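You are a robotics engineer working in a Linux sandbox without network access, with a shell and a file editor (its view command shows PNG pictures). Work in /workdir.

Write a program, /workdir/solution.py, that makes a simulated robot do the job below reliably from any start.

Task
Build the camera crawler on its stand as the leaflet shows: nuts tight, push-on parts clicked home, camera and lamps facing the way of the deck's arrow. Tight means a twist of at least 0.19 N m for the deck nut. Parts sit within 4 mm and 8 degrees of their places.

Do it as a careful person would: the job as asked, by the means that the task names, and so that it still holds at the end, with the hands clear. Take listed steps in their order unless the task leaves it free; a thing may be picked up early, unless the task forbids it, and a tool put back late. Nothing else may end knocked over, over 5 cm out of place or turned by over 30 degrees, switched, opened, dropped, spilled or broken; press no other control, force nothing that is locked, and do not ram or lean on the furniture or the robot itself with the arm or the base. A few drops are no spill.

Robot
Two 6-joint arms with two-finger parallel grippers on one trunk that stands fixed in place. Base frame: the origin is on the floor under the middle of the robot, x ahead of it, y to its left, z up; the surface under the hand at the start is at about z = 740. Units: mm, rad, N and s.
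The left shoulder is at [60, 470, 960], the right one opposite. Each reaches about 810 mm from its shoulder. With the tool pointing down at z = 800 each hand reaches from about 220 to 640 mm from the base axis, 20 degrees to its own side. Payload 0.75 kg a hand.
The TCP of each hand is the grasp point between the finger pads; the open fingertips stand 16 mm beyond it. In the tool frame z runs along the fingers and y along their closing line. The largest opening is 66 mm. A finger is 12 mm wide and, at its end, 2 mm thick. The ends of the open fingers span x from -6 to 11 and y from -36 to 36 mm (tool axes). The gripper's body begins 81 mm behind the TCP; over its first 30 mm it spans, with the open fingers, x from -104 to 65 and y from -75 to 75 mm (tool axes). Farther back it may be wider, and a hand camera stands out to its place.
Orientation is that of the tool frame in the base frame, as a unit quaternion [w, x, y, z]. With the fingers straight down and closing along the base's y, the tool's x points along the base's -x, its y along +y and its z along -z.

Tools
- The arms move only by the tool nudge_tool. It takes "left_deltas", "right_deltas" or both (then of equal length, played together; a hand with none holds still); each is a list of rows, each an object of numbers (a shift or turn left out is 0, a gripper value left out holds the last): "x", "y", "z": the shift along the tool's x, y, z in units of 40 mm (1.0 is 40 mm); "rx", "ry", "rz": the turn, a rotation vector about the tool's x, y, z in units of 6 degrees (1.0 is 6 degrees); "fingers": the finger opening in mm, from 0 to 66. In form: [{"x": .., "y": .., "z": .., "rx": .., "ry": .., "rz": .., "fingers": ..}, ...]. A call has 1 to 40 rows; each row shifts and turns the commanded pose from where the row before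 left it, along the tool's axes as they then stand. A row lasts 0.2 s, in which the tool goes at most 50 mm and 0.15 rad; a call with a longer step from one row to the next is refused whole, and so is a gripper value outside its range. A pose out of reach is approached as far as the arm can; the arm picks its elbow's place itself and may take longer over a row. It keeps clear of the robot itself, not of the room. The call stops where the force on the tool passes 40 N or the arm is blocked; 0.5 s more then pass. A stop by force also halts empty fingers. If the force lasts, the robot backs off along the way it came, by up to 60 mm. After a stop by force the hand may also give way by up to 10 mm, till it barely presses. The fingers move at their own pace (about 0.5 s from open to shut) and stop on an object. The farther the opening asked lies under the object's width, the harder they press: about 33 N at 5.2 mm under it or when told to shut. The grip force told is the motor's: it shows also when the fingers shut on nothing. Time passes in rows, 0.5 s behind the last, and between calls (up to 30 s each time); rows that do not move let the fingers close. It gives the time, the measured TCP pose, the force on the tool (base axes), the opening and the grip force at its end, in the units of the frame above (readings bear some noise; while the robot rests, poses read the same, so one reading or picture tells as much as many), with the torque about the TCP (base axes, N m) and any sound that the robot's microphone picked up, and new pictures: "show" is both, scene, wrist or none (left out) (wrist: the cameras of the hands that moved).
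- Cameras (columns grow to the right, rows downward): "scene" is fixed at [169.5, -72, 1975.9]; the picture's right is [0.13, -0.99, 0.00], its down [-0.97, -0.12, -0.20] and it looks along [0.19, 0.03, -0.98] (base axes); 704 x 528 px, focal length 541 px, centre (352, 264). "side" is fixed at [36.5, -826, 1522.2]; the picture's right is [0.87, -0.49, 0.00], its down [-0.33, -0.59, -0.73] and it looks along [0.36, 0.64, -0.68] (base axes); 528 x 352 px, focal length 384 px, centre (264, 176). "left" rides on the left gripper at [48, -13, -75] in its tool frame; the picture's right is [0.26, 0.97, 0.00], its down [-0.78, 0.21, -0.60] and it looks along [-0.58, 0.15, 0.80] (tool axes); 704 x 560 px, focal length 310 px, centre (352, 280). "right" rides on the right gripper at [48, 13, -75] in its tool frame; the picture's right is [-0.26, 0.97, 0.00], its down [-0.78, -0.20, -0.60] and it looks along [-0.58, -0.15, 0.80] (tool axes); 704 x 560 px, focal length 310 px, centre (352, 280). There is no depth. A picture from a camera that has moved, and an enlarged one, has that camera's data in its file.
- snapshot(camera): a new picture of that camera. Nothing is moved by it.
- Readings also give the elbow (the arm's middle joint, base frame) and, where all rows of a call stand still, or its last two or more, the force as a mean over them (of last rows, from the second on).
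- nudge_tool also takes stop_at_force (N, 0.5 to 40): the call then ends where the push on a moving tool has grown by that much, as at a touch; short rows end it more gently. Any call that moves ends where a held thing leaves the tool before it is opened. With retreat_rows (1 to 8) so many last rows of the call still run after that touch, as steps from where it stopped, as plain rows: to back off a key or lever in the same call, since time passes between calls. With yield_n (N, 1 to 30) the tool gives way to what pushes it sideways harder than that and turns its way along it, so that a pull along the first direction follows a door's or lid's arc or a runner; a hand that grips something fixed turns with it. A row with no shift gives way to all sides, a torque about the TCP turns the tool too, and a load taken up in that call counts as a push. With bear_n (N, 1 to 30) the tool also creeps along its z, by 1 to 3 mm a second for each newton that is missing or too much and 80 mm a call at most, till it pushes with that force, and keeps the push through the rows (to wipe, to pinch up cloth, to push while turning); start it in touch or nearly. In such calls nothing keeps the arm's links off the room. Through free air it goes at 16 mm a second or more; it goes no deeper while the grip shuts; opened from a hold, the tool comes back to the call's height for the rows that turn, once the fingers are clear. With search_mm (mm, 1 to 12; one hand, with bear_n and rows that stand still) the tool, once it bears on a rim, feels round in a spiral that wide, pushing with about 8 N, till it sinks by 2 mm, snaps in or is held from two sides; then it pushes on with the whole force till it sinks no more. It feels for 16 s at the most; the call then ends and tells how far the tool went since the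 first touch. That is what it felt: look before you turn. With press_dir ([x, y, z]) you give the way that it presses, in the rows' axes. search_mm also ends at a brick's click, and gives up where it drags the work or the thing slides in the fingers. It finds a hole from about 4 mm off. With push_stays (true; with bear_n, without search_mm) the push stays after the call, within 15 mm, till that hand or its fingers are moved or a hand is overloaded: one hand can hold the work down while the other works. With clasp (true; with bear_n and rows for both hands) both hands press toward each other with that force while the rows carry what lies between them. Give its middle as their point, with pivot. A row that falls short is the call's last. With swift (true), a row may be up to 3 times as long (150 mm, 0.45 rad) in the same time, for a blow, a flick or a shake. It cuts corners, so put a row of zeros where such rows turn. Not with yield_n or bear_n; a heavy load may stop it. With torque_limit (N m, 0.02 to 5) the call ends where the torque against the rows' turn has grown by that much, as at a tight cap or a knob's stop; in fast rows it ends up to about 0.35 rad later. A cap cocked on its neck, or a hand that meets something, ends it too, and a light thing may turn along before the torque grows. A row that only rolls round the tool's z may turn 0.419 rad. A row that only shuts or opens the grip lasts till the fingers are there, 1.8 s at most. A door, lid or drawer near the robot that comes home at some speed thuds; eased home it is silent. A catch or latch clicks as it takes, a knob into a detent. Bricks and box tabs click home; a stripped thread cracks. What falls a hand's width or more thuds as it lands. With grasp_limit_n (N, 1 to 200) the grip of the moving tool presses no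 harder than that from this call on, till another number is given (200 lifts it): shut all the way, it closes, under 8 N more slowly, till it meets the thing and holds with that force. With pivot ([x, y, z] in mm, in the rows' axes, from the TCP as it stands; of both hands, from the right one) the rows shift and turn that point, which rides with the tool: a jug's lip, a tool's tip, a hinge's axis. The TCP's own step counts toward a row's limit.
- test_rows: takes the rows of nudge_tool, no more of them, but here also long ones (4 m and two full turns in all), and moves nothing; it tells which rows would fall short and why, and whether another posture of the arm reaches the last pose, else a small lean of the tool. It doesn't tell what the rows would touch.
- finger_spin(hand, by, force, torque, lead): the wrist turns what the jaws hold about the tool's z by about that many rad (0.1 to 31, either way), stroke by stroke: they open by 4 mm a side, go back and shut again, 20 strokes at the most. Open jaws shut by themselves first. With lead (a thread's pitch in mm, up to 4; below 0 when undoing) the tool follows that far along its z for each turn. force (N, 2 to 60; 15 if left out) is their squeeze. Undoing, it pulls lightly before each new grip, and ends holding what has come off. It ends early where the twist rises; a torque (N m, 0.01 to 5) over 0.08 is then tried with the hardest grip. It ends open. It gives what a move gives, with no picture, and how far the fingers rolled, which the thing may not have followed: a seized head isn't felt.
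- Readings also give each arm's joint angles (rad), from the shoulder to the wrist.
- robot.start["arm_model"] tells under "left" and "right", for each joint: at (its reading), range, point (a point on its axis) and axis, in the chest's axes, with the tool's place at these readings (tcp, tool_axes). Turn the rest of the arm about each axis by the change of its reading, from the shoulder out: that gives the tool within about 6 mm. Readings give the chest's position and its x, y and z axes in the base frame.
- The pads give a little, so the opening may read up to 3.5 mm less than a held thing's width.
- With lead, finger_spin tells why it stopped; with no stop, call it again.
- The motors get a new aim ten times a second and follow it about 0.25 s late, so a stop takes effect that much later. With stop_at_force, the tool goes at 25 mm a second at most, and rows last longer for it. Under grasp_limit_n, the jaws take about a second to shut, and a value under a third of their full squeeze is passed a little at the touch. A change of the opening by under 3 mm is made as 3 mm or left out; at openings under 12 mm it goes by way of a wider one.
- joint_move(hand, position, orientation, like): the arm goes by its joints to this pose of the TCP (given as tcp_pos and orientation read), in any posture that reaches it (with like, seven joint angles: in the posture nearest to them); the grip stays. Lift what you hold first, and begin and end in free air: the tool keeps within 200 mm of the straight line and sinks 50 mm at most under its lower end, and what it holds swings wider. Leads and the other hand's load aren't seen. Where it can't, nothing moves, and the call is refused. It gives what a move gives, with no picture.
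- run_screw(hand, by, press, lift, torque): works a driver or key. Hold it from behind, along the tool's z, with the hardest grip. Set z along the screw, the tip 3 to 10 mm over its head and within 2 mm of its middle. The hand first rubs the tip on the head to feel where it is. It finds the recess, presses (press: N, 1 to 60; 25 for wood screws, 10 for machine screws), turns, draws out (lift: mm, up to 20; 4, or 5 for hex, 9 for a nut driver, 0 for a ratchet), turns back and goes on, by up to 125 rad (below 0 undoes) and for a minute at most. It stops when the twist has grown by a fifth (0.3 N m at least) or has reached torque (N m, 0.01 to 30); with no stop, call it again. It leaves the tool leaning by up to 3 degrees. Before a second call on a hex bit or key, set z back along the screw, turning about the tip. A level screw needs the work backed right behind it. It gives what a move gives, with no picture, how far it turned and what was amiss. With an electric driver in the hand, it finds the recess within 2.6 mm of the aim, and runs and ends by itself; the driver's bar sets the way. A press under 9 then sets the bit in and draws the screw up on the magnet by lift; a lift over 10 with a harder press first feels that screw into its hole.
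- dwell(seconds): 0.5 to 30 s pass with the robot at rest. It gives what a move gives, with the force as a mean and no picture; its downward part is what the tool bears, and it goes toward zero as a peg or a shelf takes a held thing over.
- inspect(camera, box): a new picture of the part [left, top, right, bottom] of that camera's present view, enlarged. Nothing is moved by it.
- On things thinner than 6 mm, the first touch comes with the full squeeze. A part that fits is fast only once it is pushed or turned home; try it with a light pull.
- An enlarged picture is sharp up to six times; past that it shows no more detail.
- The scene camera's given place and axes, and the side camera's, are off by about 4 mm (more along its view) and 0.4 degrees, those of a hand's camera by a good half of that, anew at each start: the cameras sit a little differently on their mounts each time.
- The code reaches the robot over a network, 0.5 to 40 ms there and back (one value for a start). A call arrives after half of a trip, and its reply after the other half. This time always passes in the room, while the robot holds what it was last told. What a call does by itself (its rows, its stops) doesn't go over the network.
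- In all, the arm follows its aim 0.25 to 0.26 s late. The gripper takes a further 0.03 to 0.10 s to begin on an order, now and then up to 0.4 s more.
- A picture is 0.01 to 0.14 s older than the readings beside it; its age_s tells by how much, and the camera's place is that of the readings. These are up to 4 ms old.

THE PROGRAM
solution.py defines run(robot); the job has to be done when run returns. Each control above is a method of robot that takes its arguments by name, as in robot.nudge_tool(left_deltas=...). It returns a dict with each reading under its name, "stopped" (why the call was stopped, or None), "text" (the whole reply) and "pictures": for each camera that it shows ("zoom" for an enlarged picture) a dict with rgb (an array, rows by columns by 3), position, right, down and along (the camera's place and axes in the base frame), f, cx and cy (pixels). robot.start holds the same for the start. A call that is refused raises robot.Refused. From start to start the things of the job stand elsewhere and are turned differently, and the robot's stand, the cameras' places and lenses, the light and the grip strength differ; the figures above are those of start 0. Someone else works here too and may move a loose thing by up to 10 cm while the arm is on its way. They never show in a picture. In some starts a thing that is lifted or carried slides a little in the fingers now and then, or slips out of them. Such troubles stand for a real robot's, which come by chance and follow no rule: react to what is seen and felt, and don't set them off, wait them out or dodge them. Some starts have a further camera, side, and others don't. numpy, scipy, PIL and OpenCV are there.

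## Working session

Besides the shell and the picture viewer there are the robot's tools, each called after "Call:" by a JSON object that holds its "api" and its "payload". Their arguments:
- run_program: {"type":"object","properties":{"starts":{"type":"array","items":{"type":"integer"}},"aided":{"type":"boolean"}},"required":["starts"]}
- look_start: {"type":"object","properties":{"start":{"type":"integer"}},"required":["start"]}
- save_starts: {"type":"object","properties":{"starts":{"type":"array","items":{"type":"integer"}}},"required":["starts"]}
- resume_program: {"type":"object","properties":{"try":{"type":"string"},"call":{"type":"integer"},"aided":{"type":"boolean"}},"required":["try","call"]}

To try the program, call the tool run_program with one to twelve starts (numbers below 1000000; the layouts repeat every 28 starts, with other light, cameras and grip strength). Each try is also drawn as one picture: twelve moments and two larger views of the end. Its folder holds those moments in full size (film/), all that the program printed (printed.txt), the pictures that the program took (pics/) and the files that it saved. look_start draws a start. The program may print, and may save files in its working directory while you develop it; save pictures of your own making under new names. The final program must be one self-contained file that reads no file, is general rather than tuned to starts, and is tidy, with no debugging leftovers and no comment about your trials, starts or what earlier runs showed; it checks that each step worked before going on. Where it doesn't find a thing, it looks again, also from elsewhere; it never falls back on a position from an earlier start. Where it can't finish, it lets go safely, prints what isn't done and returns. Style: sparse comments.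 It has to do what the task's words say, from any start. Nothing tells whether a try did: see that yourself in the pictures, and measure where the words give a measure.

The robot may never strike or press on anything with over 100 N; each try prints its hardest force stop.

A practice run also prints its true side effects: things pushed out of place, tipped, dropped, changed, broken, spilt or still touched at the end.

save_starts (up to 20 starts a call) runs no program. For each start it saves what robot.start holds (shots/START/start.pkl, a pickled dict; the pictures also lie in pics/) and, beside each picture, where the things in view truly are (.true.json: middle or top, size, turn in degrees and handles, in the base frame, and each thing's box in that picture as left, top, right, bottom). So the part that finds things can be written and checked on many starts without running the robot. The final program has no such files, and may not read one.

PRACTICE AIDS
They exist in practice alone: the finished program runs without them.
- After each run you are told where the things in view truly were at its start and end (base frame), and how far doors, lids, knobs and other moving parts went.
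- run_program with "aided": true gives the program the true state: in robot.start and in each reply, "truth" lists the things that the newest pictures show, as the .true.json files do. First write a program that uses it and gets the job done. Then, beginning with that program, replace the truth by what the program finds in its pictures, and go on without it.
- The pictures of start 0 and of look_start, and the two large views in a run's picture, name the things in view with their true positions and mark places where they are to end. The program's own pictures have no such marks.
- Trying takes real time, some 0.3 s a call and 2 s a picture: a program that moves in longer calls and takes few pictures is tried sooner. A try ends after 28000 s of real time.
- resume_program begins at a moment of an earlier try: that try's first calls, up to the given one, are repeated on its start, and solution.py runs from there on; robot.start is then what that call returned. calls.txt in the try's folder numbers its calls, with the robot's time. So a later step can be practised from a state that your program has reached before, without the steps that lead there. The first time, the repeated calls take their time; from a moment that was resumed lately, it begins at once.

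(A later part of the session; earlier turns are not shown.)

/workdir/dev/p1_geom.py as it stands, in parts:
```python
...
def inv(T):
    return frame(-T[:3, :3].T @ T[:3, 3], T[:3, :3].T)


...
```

```bash
cd /workdir
awk '/^\[(2[3-9][0-9]|[34][0-9][0-9]|5[0-5][0-9]|6[4-9][0-9]|70[0-9])\]/' runs/031_start12/log.txt | grep -E "say (hover|down|felt|seen|push)|TEXT|fit seated" | sed 's/nudge_tool the right tool went since the first touch//; s/stopped in row 5 (right hand)//' | cut -c1-135; cat dev/p6_find.py | sed -n 1,135p
```

```text
[238] say hover chassis [ 0.2 -0.2 11.7  0.2 -0.5  0. ] F [  6.6 -11.   -3.7] w 55.60 t 471
[239] say down 6 chassis [-1.   0.4  7.4  0.   0.   0.1] F [-0.7  1.2 -3.6] w 55.60 t 472
[240] say down 2 chassis [-0.5 -0.4  7.2 -0.1  0.1  0.1] F [-6.7 11.1 -2.4] w 55.60 t 474
[241] TEXT nudge_tool the left tool went since the first touch: [0.8, 1.1, -0.6]
[241] say felt chassis [ 0.7 -1.1 -0.2 -2.5 -0.6 -0.7] F [-12.    6.1   9.6] w 55.60 t 492
[242] say seen chassis [-0.5 -0.6  0.8 -1.7  0.2 -0.4] F [-12.    6.1   9.6] w 55.60 t 492
[250] fit seated chassis 0.80 585 [-1.2  0.9  0.5 -0.3  0.   0.3] at [397.2 -31.9 786.6] 
[271] say hover wheel unit [ 0.1 -0.1 20.9 -0.1  0.2  0. ] F [-7.  -6.1 -2. ] w 33.30 t 532
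[272] say down 12 wheel unit [ 1.5  1.1 15.1  0.2 -0.3  0.1] F [3.  4.  3.1] w 33.30 t 533
[273] TEXT : [-1.5, -1.1, -15.0] | : it sank and bears again, or is held from two sides CMD=MEAS
[273] say felt wheel unit [ 0.6  0.7 -0.   1.4 -1.  -0.1] F [ 9.6 10.9  3.8] w 33.30 t 541
[274] say seen wheel unit [ 0.4  0.3  0.2  0.1 -0.4 -0.1] F [ 9.6 10.9  3.8] w 33.30 t 541
[282] fit seated wheel unit 0.67 211 [ 1.1  0.4 -1.   0.6  2.1  0.3] at [469.4 -73.7 808.9] [0. 0. 0. 0.]
[305] say hover wheel unit [ 0.3  0.1 19.  -0.2 -0.1  0. ] F [ 2.2  3.1 -1.6] w 33.30 t 582
[306] say down 12 wheel unit [ 0.  -0.6 13.1  0.1 -0.   0.1] F [ 0.2  0.7 -1.5] w 33.30 t 583
[307] say down 8 wheel unit [ 0.3  1.  13.2  0.4 -0.2 -0.2] F [-1.2 -1.9  1.4] w 33.30 t 584
[308] TEXT : [-0.1, -0.5, -13.5] | : it sank and bears again, or is held from two sides CMD=MEAS
[308] say felt wheel unit [ 0.3  0.3 -0.3 -0.9  0.1 -0.4] F [3.2 4.8 4.3] w 33.30 t 590
[309] say seen wheel unit [ 0.3  0.3 -0.3 -1.8  0.2  0. ] F [3.2 4.8 4.3] w 33.30 t 590
[317] fit seated wheel unit 0.66 212 [-0.1  1.5 -0.5  0.8  2.3  0.4] at [316.7 -39.7 809.7] [0. 0. 0. 0.]
[342] say hover wheel unit [-1.2 -1.  18.9 -0.7  0.1 -0. ] F [-2.7 -5.  -3.1] w 33.30 t 636
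[343] say down 12 wheel unit [ 0.1  0.6 14.7  0.2 -0.1  0.1] F [3.3 5.2 1.5] w 33.30 t 638
[344] TEXT : [-0.8, -1.3, -14.4] | : it sank and bears again, or is held from two sides CMD=MEAS
[344] say felt wheel unit [-0.4 -0.2  0.2  1.1 -0.7  0. ] F [4.5 8.3 5.2] w 33.30 t 646
[345] say seen wheel unit [-0.4 -0.5 -0.   0.1 -0.6  0.1] F [4.5 8.3 5.2] w 33.30 t 646
[353] fit seated wheel unit 0.77 190 [ 0.2  0.8 -0.2  1.1 -0.6 -0.4] at [328.7  10.3 810. ] [0. 0. 0. 0.]
[400] say hover wheel unit [-0.9 -1.  19.2  0.2  0.3  0.2] F [-0.6  0.2 -1.7] w 33.40 t 727
[401] say down 12 wheel unit [ 0.5 -0.9 15.   0.  -0.   0.2] F [-2.8 -3.1 -2.3] w 33.40 t 728
[402] TEXT : [-1.7, 0.2, -12.4] | : it sank and bears again, or is held from two sides CMD=MEAS
[402] say felt wheel unit [ 0.5  1.3  2.9  0.9 -1.2 -0.3] F [4.7 4.8 3.2] w 33.30 t 739
[403] say down -1 wheel unit [ 1.2  2.8 12.8  0.6 -0.7  0.1] F [-6.1 -5.5 -3.3] w 33.30 t 740
[404] say seen wheel unit [ 1.   2.6 13.  -1.1 -0.3 -0.3] F [-6.1 -5.5 -3.3] w 33.30 t 740
[412] fit seated wheel unit 0.72 230 [ 1.3  3.  -3.1 -1.1  0.6  0.5] at [481.  -23.6 806.6] [0. 0. 0. 0.]
[438] say hover battery [ 0.1 -0.1 16.8 -0.3  0.3  0. ] F [ 2.  -5.5 -0.7] w 34.30 t 790
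[439] say down 8 battery [-0.8  0.4  5.7  0.2  0.   0.1] F [-3.8  7.5 -3.2] w 34.30 t 791
[440] say down 1 battery [-1.  -0.7  0.7 -0.   0.2 -0. ] F [-3.3  4.8 -1.2] w 34.30 t 792
[441] say seen battery [-1.1 -0.7  0.8 -0.1  0.2 -0.1] F [-3.3  4.8 -1.2] w 34.30 t 792
[448] fit seated battery 0.81 166 [-1.   0.4  0.7  0.1  0.2 -0.2] at [397.5 -31.7 814.6] [0. 0.]
[469] say hover bumper [-0.  -0.2 18.3  0.4  0.2 -0.1] F [-0.4  0.1  0.7] w 20.00 t 832
[470] say down 13 bumper [ 1.1 -0.8 14.7  0.  -0.2 -0.1] F [ 1.8 -2.1  0.9] w 19.90 t 834
[471] say seen bumper [ 1.1 -0.8 14.5 -0.2 -0.1 -0.1] F [ 1.8 -2.1  0.9] w 19.90 t 834
[478] fit seated bumper 0.33 136 [ 0.1  0.4  1.1  3.3 -1.1 -0.9] at [288.4  -7.2 797.8] [0. 0.]
[501] say hover bumper [ 0.3 -0.3 19.1  0.2 -0.1  0.2] F [ 0.3  1.  -0.3] w 20.00 t 876
[502] say down 13 bumper [ 1.2 -1.4 14.2 -0.1  0.  -0.3] F [5.1 3.3 0.2] w 20.00 t 878
[503] say seen bumper [ 1.2 -0.5 14.8  1.9 -0.4  0.3] F [5.1 3.3 0.2] w 20.00 t 878
[510] fit seated bumper 0.47 144 [ 1.2 -0.2  0.1 -0.4 -2.   0.1] at [509.9 -57.4 795.7] [0. 0.]
[538] say hover deck [-0.1  0.2 20.  -0.   0.  -0. ] F [ 5.8 -8.8 -2.3] w 29.90 t 932
[539] say down 14 deck [-0.1  1.1 16.9  0.1  0.   0.1] F [-4.3  7.2 -2.7] w 29.90 t 933
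[540] TEXT nudge_tool the left tool went since the first touch: [0.3, -0.1, -15.4] | stopped in row 5 (left hand): it sank and bears ag
[540] say felt deck [ 1.1 -1.5  1.3 -0.4 -0.   0.1] F [-0.7  1.8  1.4] w 29.90 t 936
[541] say seen deck [ 1.  -1.5  1.3 -0.2  0.5  0.1] F [-0.7  1.8  1.4] w 29.90 t 936
[549] fit seated deck 0.55 434 [ 1.2 -0.9  1.   0.1  0.3  0. ] at [399.5 -33.6 830.4] 
[654] say hover receiver [ 0.5 -0.9 10.4 -0.5 -0.1 -0.4] F [ 4.2 -7.8 -1.1] w 38.70 t 1382
[655] say down 2 receiver [ 1.5 -0.6  4.7 -0.2 -0.4 -0. ] F [  9.7 -16.5   1.4] w 38.70 t 1384
[656] TEXT nudge_tool the left tool went since the first touch: [-4.0, 0.3, -3.7]
[656] say felt receiver [-1.  -2.1  0.8 -0.7 -1.5 -0.1] F [-12.7  19.2  10.3] w 38.70 t 1402
[657] say seen receiver [-0.9 -2.1  1.  -0.8 -1.6 -0.4] F [-12.7  19.2  10.3] w 38.70 t 1402
[658] say pushed 8 receiver [-1.  -1.8  1.  -0.9 -1.2 -0.2] F [ 1.4 -2.8 14.9] w 38.70 t 1403
[659] say pushed 14 receiver [-1.  -1.7  1.  -1.  -1.2 -0.2] F [-2.2  5.  18.4] w 38.70 t 1405
[660] say pushed 20 receiver [ 0.  -1.8  0.1 -1.4 -1.  -0.2] F [ 0.   1.  23.9] w 38.70 t 1406
[661] TEXT nudge_tool heard: snap
[668] fit seated receiver 0.66 115 [ 0.4 -1.   1.4  0.8 -1.7 -0.1] at [480.1 -53.2 847.7] [0. 0. 0. 0.]
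[694] say hover mast camera [ 0.6 -0.4 18.4 -0.2 -0.2 -0.3] F [ 2.8  1.9 -1.6] w 59.10 t 1453
[695] say down 13 mast camera [-2.3 -0.3 11.   0.   0.3  0.2] F [-1.2 -1.4 -2.2] w 59.10 t 1454
[696] say down 6 mast camera [-0.7 -0.1  4.4 -0.   0.1 -0.1] F [ 0.5  1.2 -1. ] w 59.10 t 1456
[697] say down -1 mast camera [-0.   1.8  2.   0.7 -0.2  0.1] F [0.4 0.  3. ] w 59.10 t 1457
[698] say seen mast camera [-0.   1.8  1.9  0.8 -0.1 -0.1] F [0.4 0.  3. ] w 59.10 t 1457
[699] say pushed 8 mast camera [ 0.1  1.8  1.8  0.8 -0.3 -0. ] F [ 3.1  3.2 12.2] w 59.10 t 1459
[700] say pushed 14 mast camera [ 0.1  1.7  1.7  0.8 -0.3  0.1] F [ 1.   2.  18.7] w 59.10 t 1460
[701] TEXT nudge_tool heard: snap
[701] say pushed 20 mast camera [ 0.   1.4  0.8  0.6 -0.3  0.2] F [ 4.   3.7 24.2] w 59.10 t 1461
[708] fit seated mast camera 0.16 16 [ 0.6  0.1  0.3 -0.2 -0.1  1.3] at [400.2 -33.1 833.3] 


# ---------------------------------------------------------------- finding things

AREA_LO, AREA_HI = np.array([190, -720]), np.array([900, 940])
TRUNK_FRONT, TRUNK_TOP = 174, 900
HUE = np.array([0.1, 0.17, 0.15, 0.09, 0.05, 0.13, 0.055, 0.05, 0.09, 0.04, 0.07])
LIGHT = np.array([(70, 190), (35, 140), (45, 200), (50, 170), (45, 135), (60, 185), (75, 195), (32, 105), (8, 66),
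                  (178, 255), (60, 255)])


def relief(shape, T):
    """The corner cell and the heights of the shape's top on a 1 mm grid."""
    corners = apply(T, shape.corners.reshape(-1, 3))
    lo, hi = np.floor(corners.min(0)[:2]).astype(int), np.ceil(corners.max(0)[:2]).astype(int) + 1
    heights = np.full(hi - lo, TABLE, np.float32)
    for s, box_corners in zip(shape.solids, corners.reshape(-1, 8, 3)):
        a, b = np.floor(box_corners.min(0)[:2]).astype(int), np.ceil(box_corners.max(0)[:2]).astype(int) + 1
        x, y = np.mgrid[a[0]:b[0], a[1]:b[1]]
        eye, down = apply(inv(T), np.stack([x, y, np.full(x.shape, 2000)], -1)), -T[2, :3]
        slope = s.planes[:, :3] @ down + 1e-9
        t = -(eye @ s.planes[:, :3].T + s.planes[:, 3]) / slope
        enter, leave = t[..., slope < 0].max(-1, initial=0), t[..., slope > 0].min(-1, initial=1e6)
        if s.axis:
            w = unit(s.axis[1] - s.axis[0])
            o, e = np.cross(eye - s.axis[0], w), np.cross(down, w) + 1e-6
            disc = (o @ e) ** 2 - e @ e * ((o * o).sum(-1) - s.radius ** 2)
            root = np.sqrt(np.maximum(disc, 0))
            enter, leave = np.maximum(enter, (-o @ e - root) / (e @ e)), np.minimum(leave, (root - o @ e) / (e @ e))
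        patch = heights[a[0] - lo[0]:b[0] - lo[0], a[1] - lo[1]:b[1] - lo[1]]
        np.maximum(patch, np.where(enter < leave, 2000 - enter, 0), out=patch)
    return lo, heights


class Terrain:
    """The heights of things on the table, on a 1 mm grid."""

    def __init__(self, things):
        self.heights = np.full(AREA_HI - AREA_LO, TABLE, np.float32)
        self.wider = {0: self.heights}
        for thing in things:
            if thing.relief is None or not np.allclose(thing.relief[0], thing.T, atol=2e-3):
                thing.relief = thing.T, *relief(thing.shape, thing.T)
            corner, heights = thing.relief[1] - AREA_LO, thing.relief[2]
            a, b = np.maximum(corner, 0), np.minimum(corner + heights.shape, self.heights.shape)
            if (b > a).all():
                patch, (i, j), (k, m) = self.heights[a[0]:b[0], a[1]:b[1]], a - corner, b - corner
                np.maximum(patch, heights[i:k, j:m], out=patch)

    def under(self, points, margin=0):
        if margin not in self.wider:
            disc = cv2.getStructuringElement(cv2.MORPH_ELLIPSE, (2 * margin + 1,) * 2)
            self.wider[margin] = cv2.dilate(self.heights, disc)
        return lookup(self.wider[margin], points)

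    def room(self, points, margin=0):
        """How high the lowest of the points stands over what lies within the margin of it, be that the robot's trunk."""
        return (points[..., 2] - np.where(points[..., 0] < TRUNK_FRONT + margin / 2, TRUNK_TOP, self.under(points, margin))).min(-1)


def lookup(grid, points):
    cell = np.clip((points[..., :2] - AREA_LO + 0.5).astype(int), 0, np.array(grid.shape) - 1)
    return grid[cell[..., 0], cell[..., 1]]


def settled(kind, T, terrain, eye):
    """The resting pose next to T, on the line of sight from eye; None where the thing isn't lying on level ground."""
    up = min((rest[2, :3] @ S[:3, :3].T for rest in kind.rests for S in kind.twins), key=lambda u: -u @ T[2, :3])
    if angle(up, T[2, :3]) > 14:
        return None
    middle = apply(T, kind.shape.middle)
    T = frame(middle, align(T[:3, :3] @ up, EZ)) @ frame(-middle) @ T
    points = apply(T, kind.shape.skin)
    low = points[:, 2].min()
    level = np.median(terrain.under(points[points[:, 2] < low + 1]))
    T = frame((middle - eye) * (level - low) / (middle - eye)[2]) @ T
    points = apply(T, kind.shape.skin)
    flat = np.ptp(terrain.under(points[points[:, 2] < level + 1], 2)) < 1 and terrain.room(points) > -0.5
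    return T if flat and abs(level - low) < 14 else None


def paint_odds(rgb):
    """For each pixel, the log odds of each paint against the bare ground, and how much it looks like the table."""
    rgb = rgb.astype(np.float32)
    hue, light = tint(rgb), np.log(rgb.mean(-1) + 1)

    def like(centre, width, lo, hi, glare=0.0):
        centre = centre * np.clip(hue @ centre / (centre @ centre), 1 - glare, 1)[..., None]
        off = ((hue - centre) ** 2).sum(-1) / width ** 2 + (light - np.clip(light, np.log(lo), np.log(hi))) ** 2 / 0.01
        return (1 + off / 6) ** -4

    table = like(tint(TABLE_GREY), 0.035, 112, 176)
    likes = [like(TINTS[p], HUE[p], *LIGHT[p], 0.35 * (p <= GREEN)) for p in range(len(HUE))]
    ground = table + likes[WOOD] + 0.25 * like(tint(TABLE_GREY), 0.04, 80, 120)
    odds = [np.log((a + 0.04) / ((table if p == WOOD else ground) + 0.04)) for p, a in enumerate(likes)]
    odds[METAL] = np.maximum(odds[METAL], 0.2)
    return np.clip(np.dstack(odds), -2, 2.5).astype(np.float32), table


def marked(view, kind, T, others=()):
    """From -1 to 1: whether the kind's mark shows where this pose puts it; 0 where the view can't tell."""
    if kind not in MARKS:
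        return 0.0
    normal, inside, beside, _ = MARKS[kind]
    facing = unit(apply(inv(T), view.T[:3, 3]) - inside.mean(0)) @ normal
    colours = []
    for points in (inside, beside):
        c = apply(inv(view.T) @ T, points + normal)
        seen = view.shows(apply(T, points), 2) & (cast([(kind.shape, T), *others], view.T, c / c[:, 2:])[0] > c[:, 2] - 2)
        if facing < 0.12 or seen.mean() < 0.3:
            return 0.0
        colours.append(view.sample(view.pixels(apply(T, points[seen]))).mean(0) + 15)
    contrast = np.log(colours[0][0] / colours[1][0]) * (1 if kind in (BATTERY, RECEIVER) else -1)
    if kind is LAMP:
        contrast = 1.5 * (0.38 - tint(colours[0])[1])
    return float(np.clip(contrast / 0.16 - 1, -1, 1) * min(1, facing / 0.35))


def lookalikes(kind, T):
    return [T] + [T @ S for S in (MARKS[kind].lookalikes if kind in MARKS else ())]


class Thing:
    """Something on the table; votes gather the evidence for each of its lookalike poses."""

    def __init__(self, kind, T):
        self.kind, self.shape, self.T, self.relief = kind, kind.shape, T, None
        self.votes = np.zeros(len(lookalikes(kind, T)))

    @property
    def middle(self):
        return apply(self.T, self.shape.middle)

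    @property
    def sure(self):
```

```bash
cd /workdir; sed -n 135,310p dev/p6_find.py
```

```text
    def sure(self):
        return self.votes[0] > self.votes[1:].max(initial=-9) + 0.75

    def vote(self, view, others=()):
        poses = lookalikes(self.kind, self.T)
        if len(poses) > 1:
            weight = min(1.0, 0.4 / view.grain(self.middle))
            self.votes += [weight * marked(view, self.kind, T, others) for T in poses]
            best = int(self.votes.argmax())
            self.T, self.votes = poses[best], np.roll(self.votes, -best)


Find = namedtuple("Find", "merit T")


class Finder:
    """Finds things in a white-balanced view, given those that are known already."""

    def __init__(self, view, known):
        self.view, self.known = view, []
        self.small = view.shrunk(1.8 / view.grain(view.on_level(view.size / 2, TABLE)))
        self.odds, table = paint_odds(self.small.rgb)
        v, u = np.indices(table.shape) + 0.5
        ground = self.small.on_level(np.dstack([u, v]), TABLE)[..., :2]
        self.bare = ((table > 0.12) & ((ground > AREA_LO) & (ground < AREA_HI)).all(-1)).astype(np.uint8)
        labels, stats = cv2.connectedComponentsWithStats(cv2.morphologyEx(self.bare, cv2.MORPH_OPEN, np.ones((5, 5))))[1:3]
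        large = (stats[:, 4] > 0.15 * stats[1:, 4].max(initial=1))[labels] & (labels > 0)
        self.top = np.zeros_like(self.bare)
        if large.any():
            cv2.fillConvexPoly(self.top, cv2.convexHull(cv2.findNonZero(large.astype(np.uint8))), 1)
        self.open = cv2.dilate(self.top, np.ones((25, 25))) > 0
        self.rims = cv2.erode(self.top, np.ones((5, 5))) == 0
        self.odds[self.rims] *= np.where(np.arange(len(HUE)) < WOOD, 0.5, 0).astype(np.float32)
        blue = cv2.morphologyEx((self.odds[..., BLUE] > np.where(self.rims, 0.8, 1.6)).astype(np.uint8), cv2.MORPH_CLOSE, np.ones((7, 7)))
        for contour in cv2.findContours(blue, cv2.RETR_EXTERNAL, cv2.CHAIN_APPROX_SIMPLE)[0]:
            if cv2.contourArea(contour) * 1.8 ** 2 > 6500:
                cloth = cv2.dilate(cv2.fillConvexPoly(0 * blue, cv2.convexHull(contour), 1), np.ones((7, 7))) > 0
                self.open[cloth] = self.top[cloth] = 0
        for thing in known:
            self.accept(thing)

    def ground(self):
        """Where the bare table and what stands on it are, on the terrain's grid."""
        x, y = np.mgrid[AREA_LO[0]:AREA_HI[0], AREA_LO[1]:AREA_HI[1]]
        uv = self.small.pixels(np.dstack([x, y, np.full(x.shape, TABLE)])).astype(np.float32)
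        return cv2.remap(self.top, uv, None, cv2.INTER_NEAREST)

    def accept(self, thing):
        self.known.append(thing)
        covered = (self.small.render([(thing.shape, thing.T)]) != ANY).astype(np.uint8)
        if thing.kind in (RACK, BOARD):
            self.odds[covered > 0, WOOD] = 0
            line = outline(self.small, thing.shape, thing.T)
            u, v = self.small.pixels(apply(thing.T, line.points)).astype(int).T
            covered[:] = 0
            covered[v, u] = 1
        else:
            self.open &= cv2.dilate(covered, np.ones((21, 21) if thing.kind is LEAFLET else (3, 3))) == 0
        self.rims |= cv2.dilate(covered, np.ones((5, 5))) > 0

    def seeds(self, kind, most):
        """The likeliest pixels for that kind, by its key paint or else by contrast."""
        grey = np.log(self.small.rgb.mean(2, dtype=np.float32) + 10)
        if kind is NUT:
            signal = np.abs(grey - cv2.GaussianBlur(grey, (0, 0), 3)) * ~self.rims
        else:
            signal = np.maximum(self.odds[..., kind.key], 0)
        size = {WHEEL: 7, CAMERA: 5, BAR: 3, ANTENNA: 3}.get(kind, kind.shape.reach / 6)
        signal = cv2.GaussianBlur(signal * self.open, (0, 0), size)
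        found, first = [], signal.max()
        while len(found) < most and signal.max() > 0.25 * first:
            found.append(cv2.minMaxLoc(signal)[3])
            cv2.circle(signal, found[-1], int(3.2 * size), 0, -1)
        return np.array(found).reshape(-1, 2) + 0.5

    def support(self, kind, T):
        """From 0 to 1: how well the paints are where this pose puts them."""
        paints = self.small.render([(kind.shape, T)])
        v, u = np.nonzero(paints != ANY)
        return float((self.odds[v, u, paints[v, u]] * self.open[v, u]).sum()) * self.small.grain(T[:3, 3]) ** 2

    def guesses(self, kind, seed):
        """Poses near the seed, best first, from matching the kind's silhouettes in paint."""
        reach, middle = kind.shape.reach, self.small.on_level(seed, TABLE + 15)
        k = max(1, round(min(reach / 16, 9) / self.small.grain(middle)))
        r = int(1.15 * reach / self.small.grain(middle) / k) + 1
        paints = np.unique(kind.shape.paint)
        corner = seed.astype(int) - 2 * r * k
        v, u = (np.clip(corner[i] + np.arange(4 * r * k), 0, self.small.size[i] - 1) for i in (1, 0))
        window = self.odds[np.ix_(v, u, paints)] * self.open[np.ix_(v, u)][..., None]
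        window = window.reshape(4 * r, k, 4 * r, k, -1).mean((1, 3))
        lens = View(np.zeros((2 * r, 2 * r, 3)), self.small.f / k, *((self.small.centre - corner) / k - r), self.small.T)
        yaws = range(-24, 25, 6) if kind in FIXTURES else range(0, 360, 15)
        found = []
        for n, rest in enumerate(kind.rests):
            ground = self.small.on_level(seed, TABLE + 4 + apply(rest, kind.shape.middle)[2]) * (1, 1, 0) + (0, 0, TABLE + 4)
            tried = []
            for yaw in yaws:
                T = frame(ground) @ turn(EZ, yaw) @ rest
                if tried and (np.abs((T @ kind.twins)[:, None, :3, :3] - tried).max((2, 3)) < 0.02).any():
                    continue
                tried.append(T[:3, :3])
                mask = (lens.render([(kind.shape, T)])[..., None] == paints).astype(np.float32)
                _, best, _, at = cv2.minMaxLoc(cv2.matchTemplate(window, mask, cv2.TM_CCORR))
                c = apply(T, kind.shape.middle)
                found.append(Find(best * (1 - 0.01 * n), frame(lens.on_level(lens.pixels(c) + at - r, c[2]) - c) @ T))
        return sorted(found, key=lambda f: -f.merit)

    def lay(self, kind, T, terrain):
        """The pose slid along the line of sight till it lies on the terrain."""
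        for _ in range(2):
            sight, points = apply(T, kind.shape.middle) - self.view.T[:3, 3], apply(T, kind.shape.skin)
            sunk = np.sort(terrain.under(points) - points[:, 2])[-4] if kind not in FIXTURES else TABLE - T[2, 3]
            T = frame(sight * sunk / sight[2]) @ T
        return T

    def refine(self, kind, T, mm):
        others = [(t.shape, t.T) for t in self.known if t.kind not in FIXTURES and norm(t.middle - T[:3, 3]) < 250]
        flat = kind in (*FIXTURES, STAND)
        prior = spread((15, 15, 0.1), (0.05, 0.05, 8)) if flat else spread((10, 10, 2), 3 if kind is NUT else 9)
        return seek(self.view.shrunk(kind.shape.reach / 150 / self.view.grain(T[:3, 3])), kind.shape, T, prior, others, mm,
                    (-5, 0, 5) if kind in (STAND, CHASSIS, DECK) else (0,))

    def shortlist(self, kind, count, thorough):
        """Rough poses that are worth fitting."""
        if kind is NUT:
            places = [frame(self.small.on_level(seed, TABLE + 20) - (0, 0, 20)) for seed in self.seeds(kind, count + 4)]
            ways = [kind.rests[0], kind.rests[2]] + [S @ kind.rests[1] for S in spins(20) if thorough]
            return [T @ way for T in places for way in ways]
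        seeds = self.seeds(kind, count + (kind is RACK if kind in FIXTURES else 3 + 3 * thorough))
        if kind is RACK:
            seeds = sorted(seeds, key=lambda seed: self.small.on_level(seed, TABLE)[1])[:1]
        pools = [self.guesses(kind, seed) for seed in seeds]
        poses = []
        for pool in pools:
            picked = []
            for merit, T in pool:
                if merit < max(0.75 * pool[0].merit, 0.35 * max(p[0].merit for p in pools)) or len(picked) > len(kind.rests):
                    break
                if all(norm(gap(kind.twin_near(T, S), S) * (1, 1, 1, 50, 50, 50)) > 20 for S in picked):
                    picked.append(T)
            poses += picked
        return poses

    def take(self, kind, count, poses, mm, lenient=False):
        """Fit the poses and accept up to count of them."""
        pool, things = [], []
        for T in poses:
            F = self.refine(kind, T, mm)
            least = (0.12 if kind in FIXTURES else 0.58 if kind is NUT else 0.3) * (0.7 if lenient else 1)
            if F.score > least:
                merit = (F.score - 0.8 * least) * F.count * (1 if kind is NUT else self.support(kind, F.T))
                pool += [Find(merit * (1 + 0.45 * marked(self.view, kind, S)), S) for S in lookalikes(kind, F.T)]
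        for merit, T in sorted(pool, key=lambda f: -f.merit):
            thing = Thing(kind, T)
            uv = self.small.pixels(apply(T, kind.shape.skin)).clip(0, self.small.size - 1).astype(int)
            if len(things) < count and merit > 0.3 * max(f.merit for f in pool) > 0 and (kind in FIXTURES or self.open[uv[:, 1], uv[:, 0]].mean() > 0.5):
                things.append(thing)
                self.accept(thing)
        return things

    def find(self, kind, count):
        """Up to count new things of that kind."""
        fixtures = [t for t in self.known if t.kind in FIXTURES]
        places = [t.T @ T for t in fixtures if t.kind is RACK for T in RACK_PLACES.get(kind, ())]
        places = [T for T in places if all(t.kind is not kind or norm(t.T[:3, 3] - T[:3, 3]) > 15 for t in self.known)]
        things = self.take(kind, count, places, 5)
        terrain = Terrain(fixtures)
        for thorough in (False, False, True):
            if len(things) < count:
                poses = [self.lay(kind, T, terrain) for T in self.shortlist(kind, count - len(things), thorough)]
                things += self.take(kind, count - len(things), poses, 10 + kind.shape.reach / 15, thorough)
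        for thing in things if kind not in FIXTURES else ():
            T = settled(kind, thing.T, terrain, self.view.T[:3, 3])
            thing.T = thing.T if T is None else T
        return things
```

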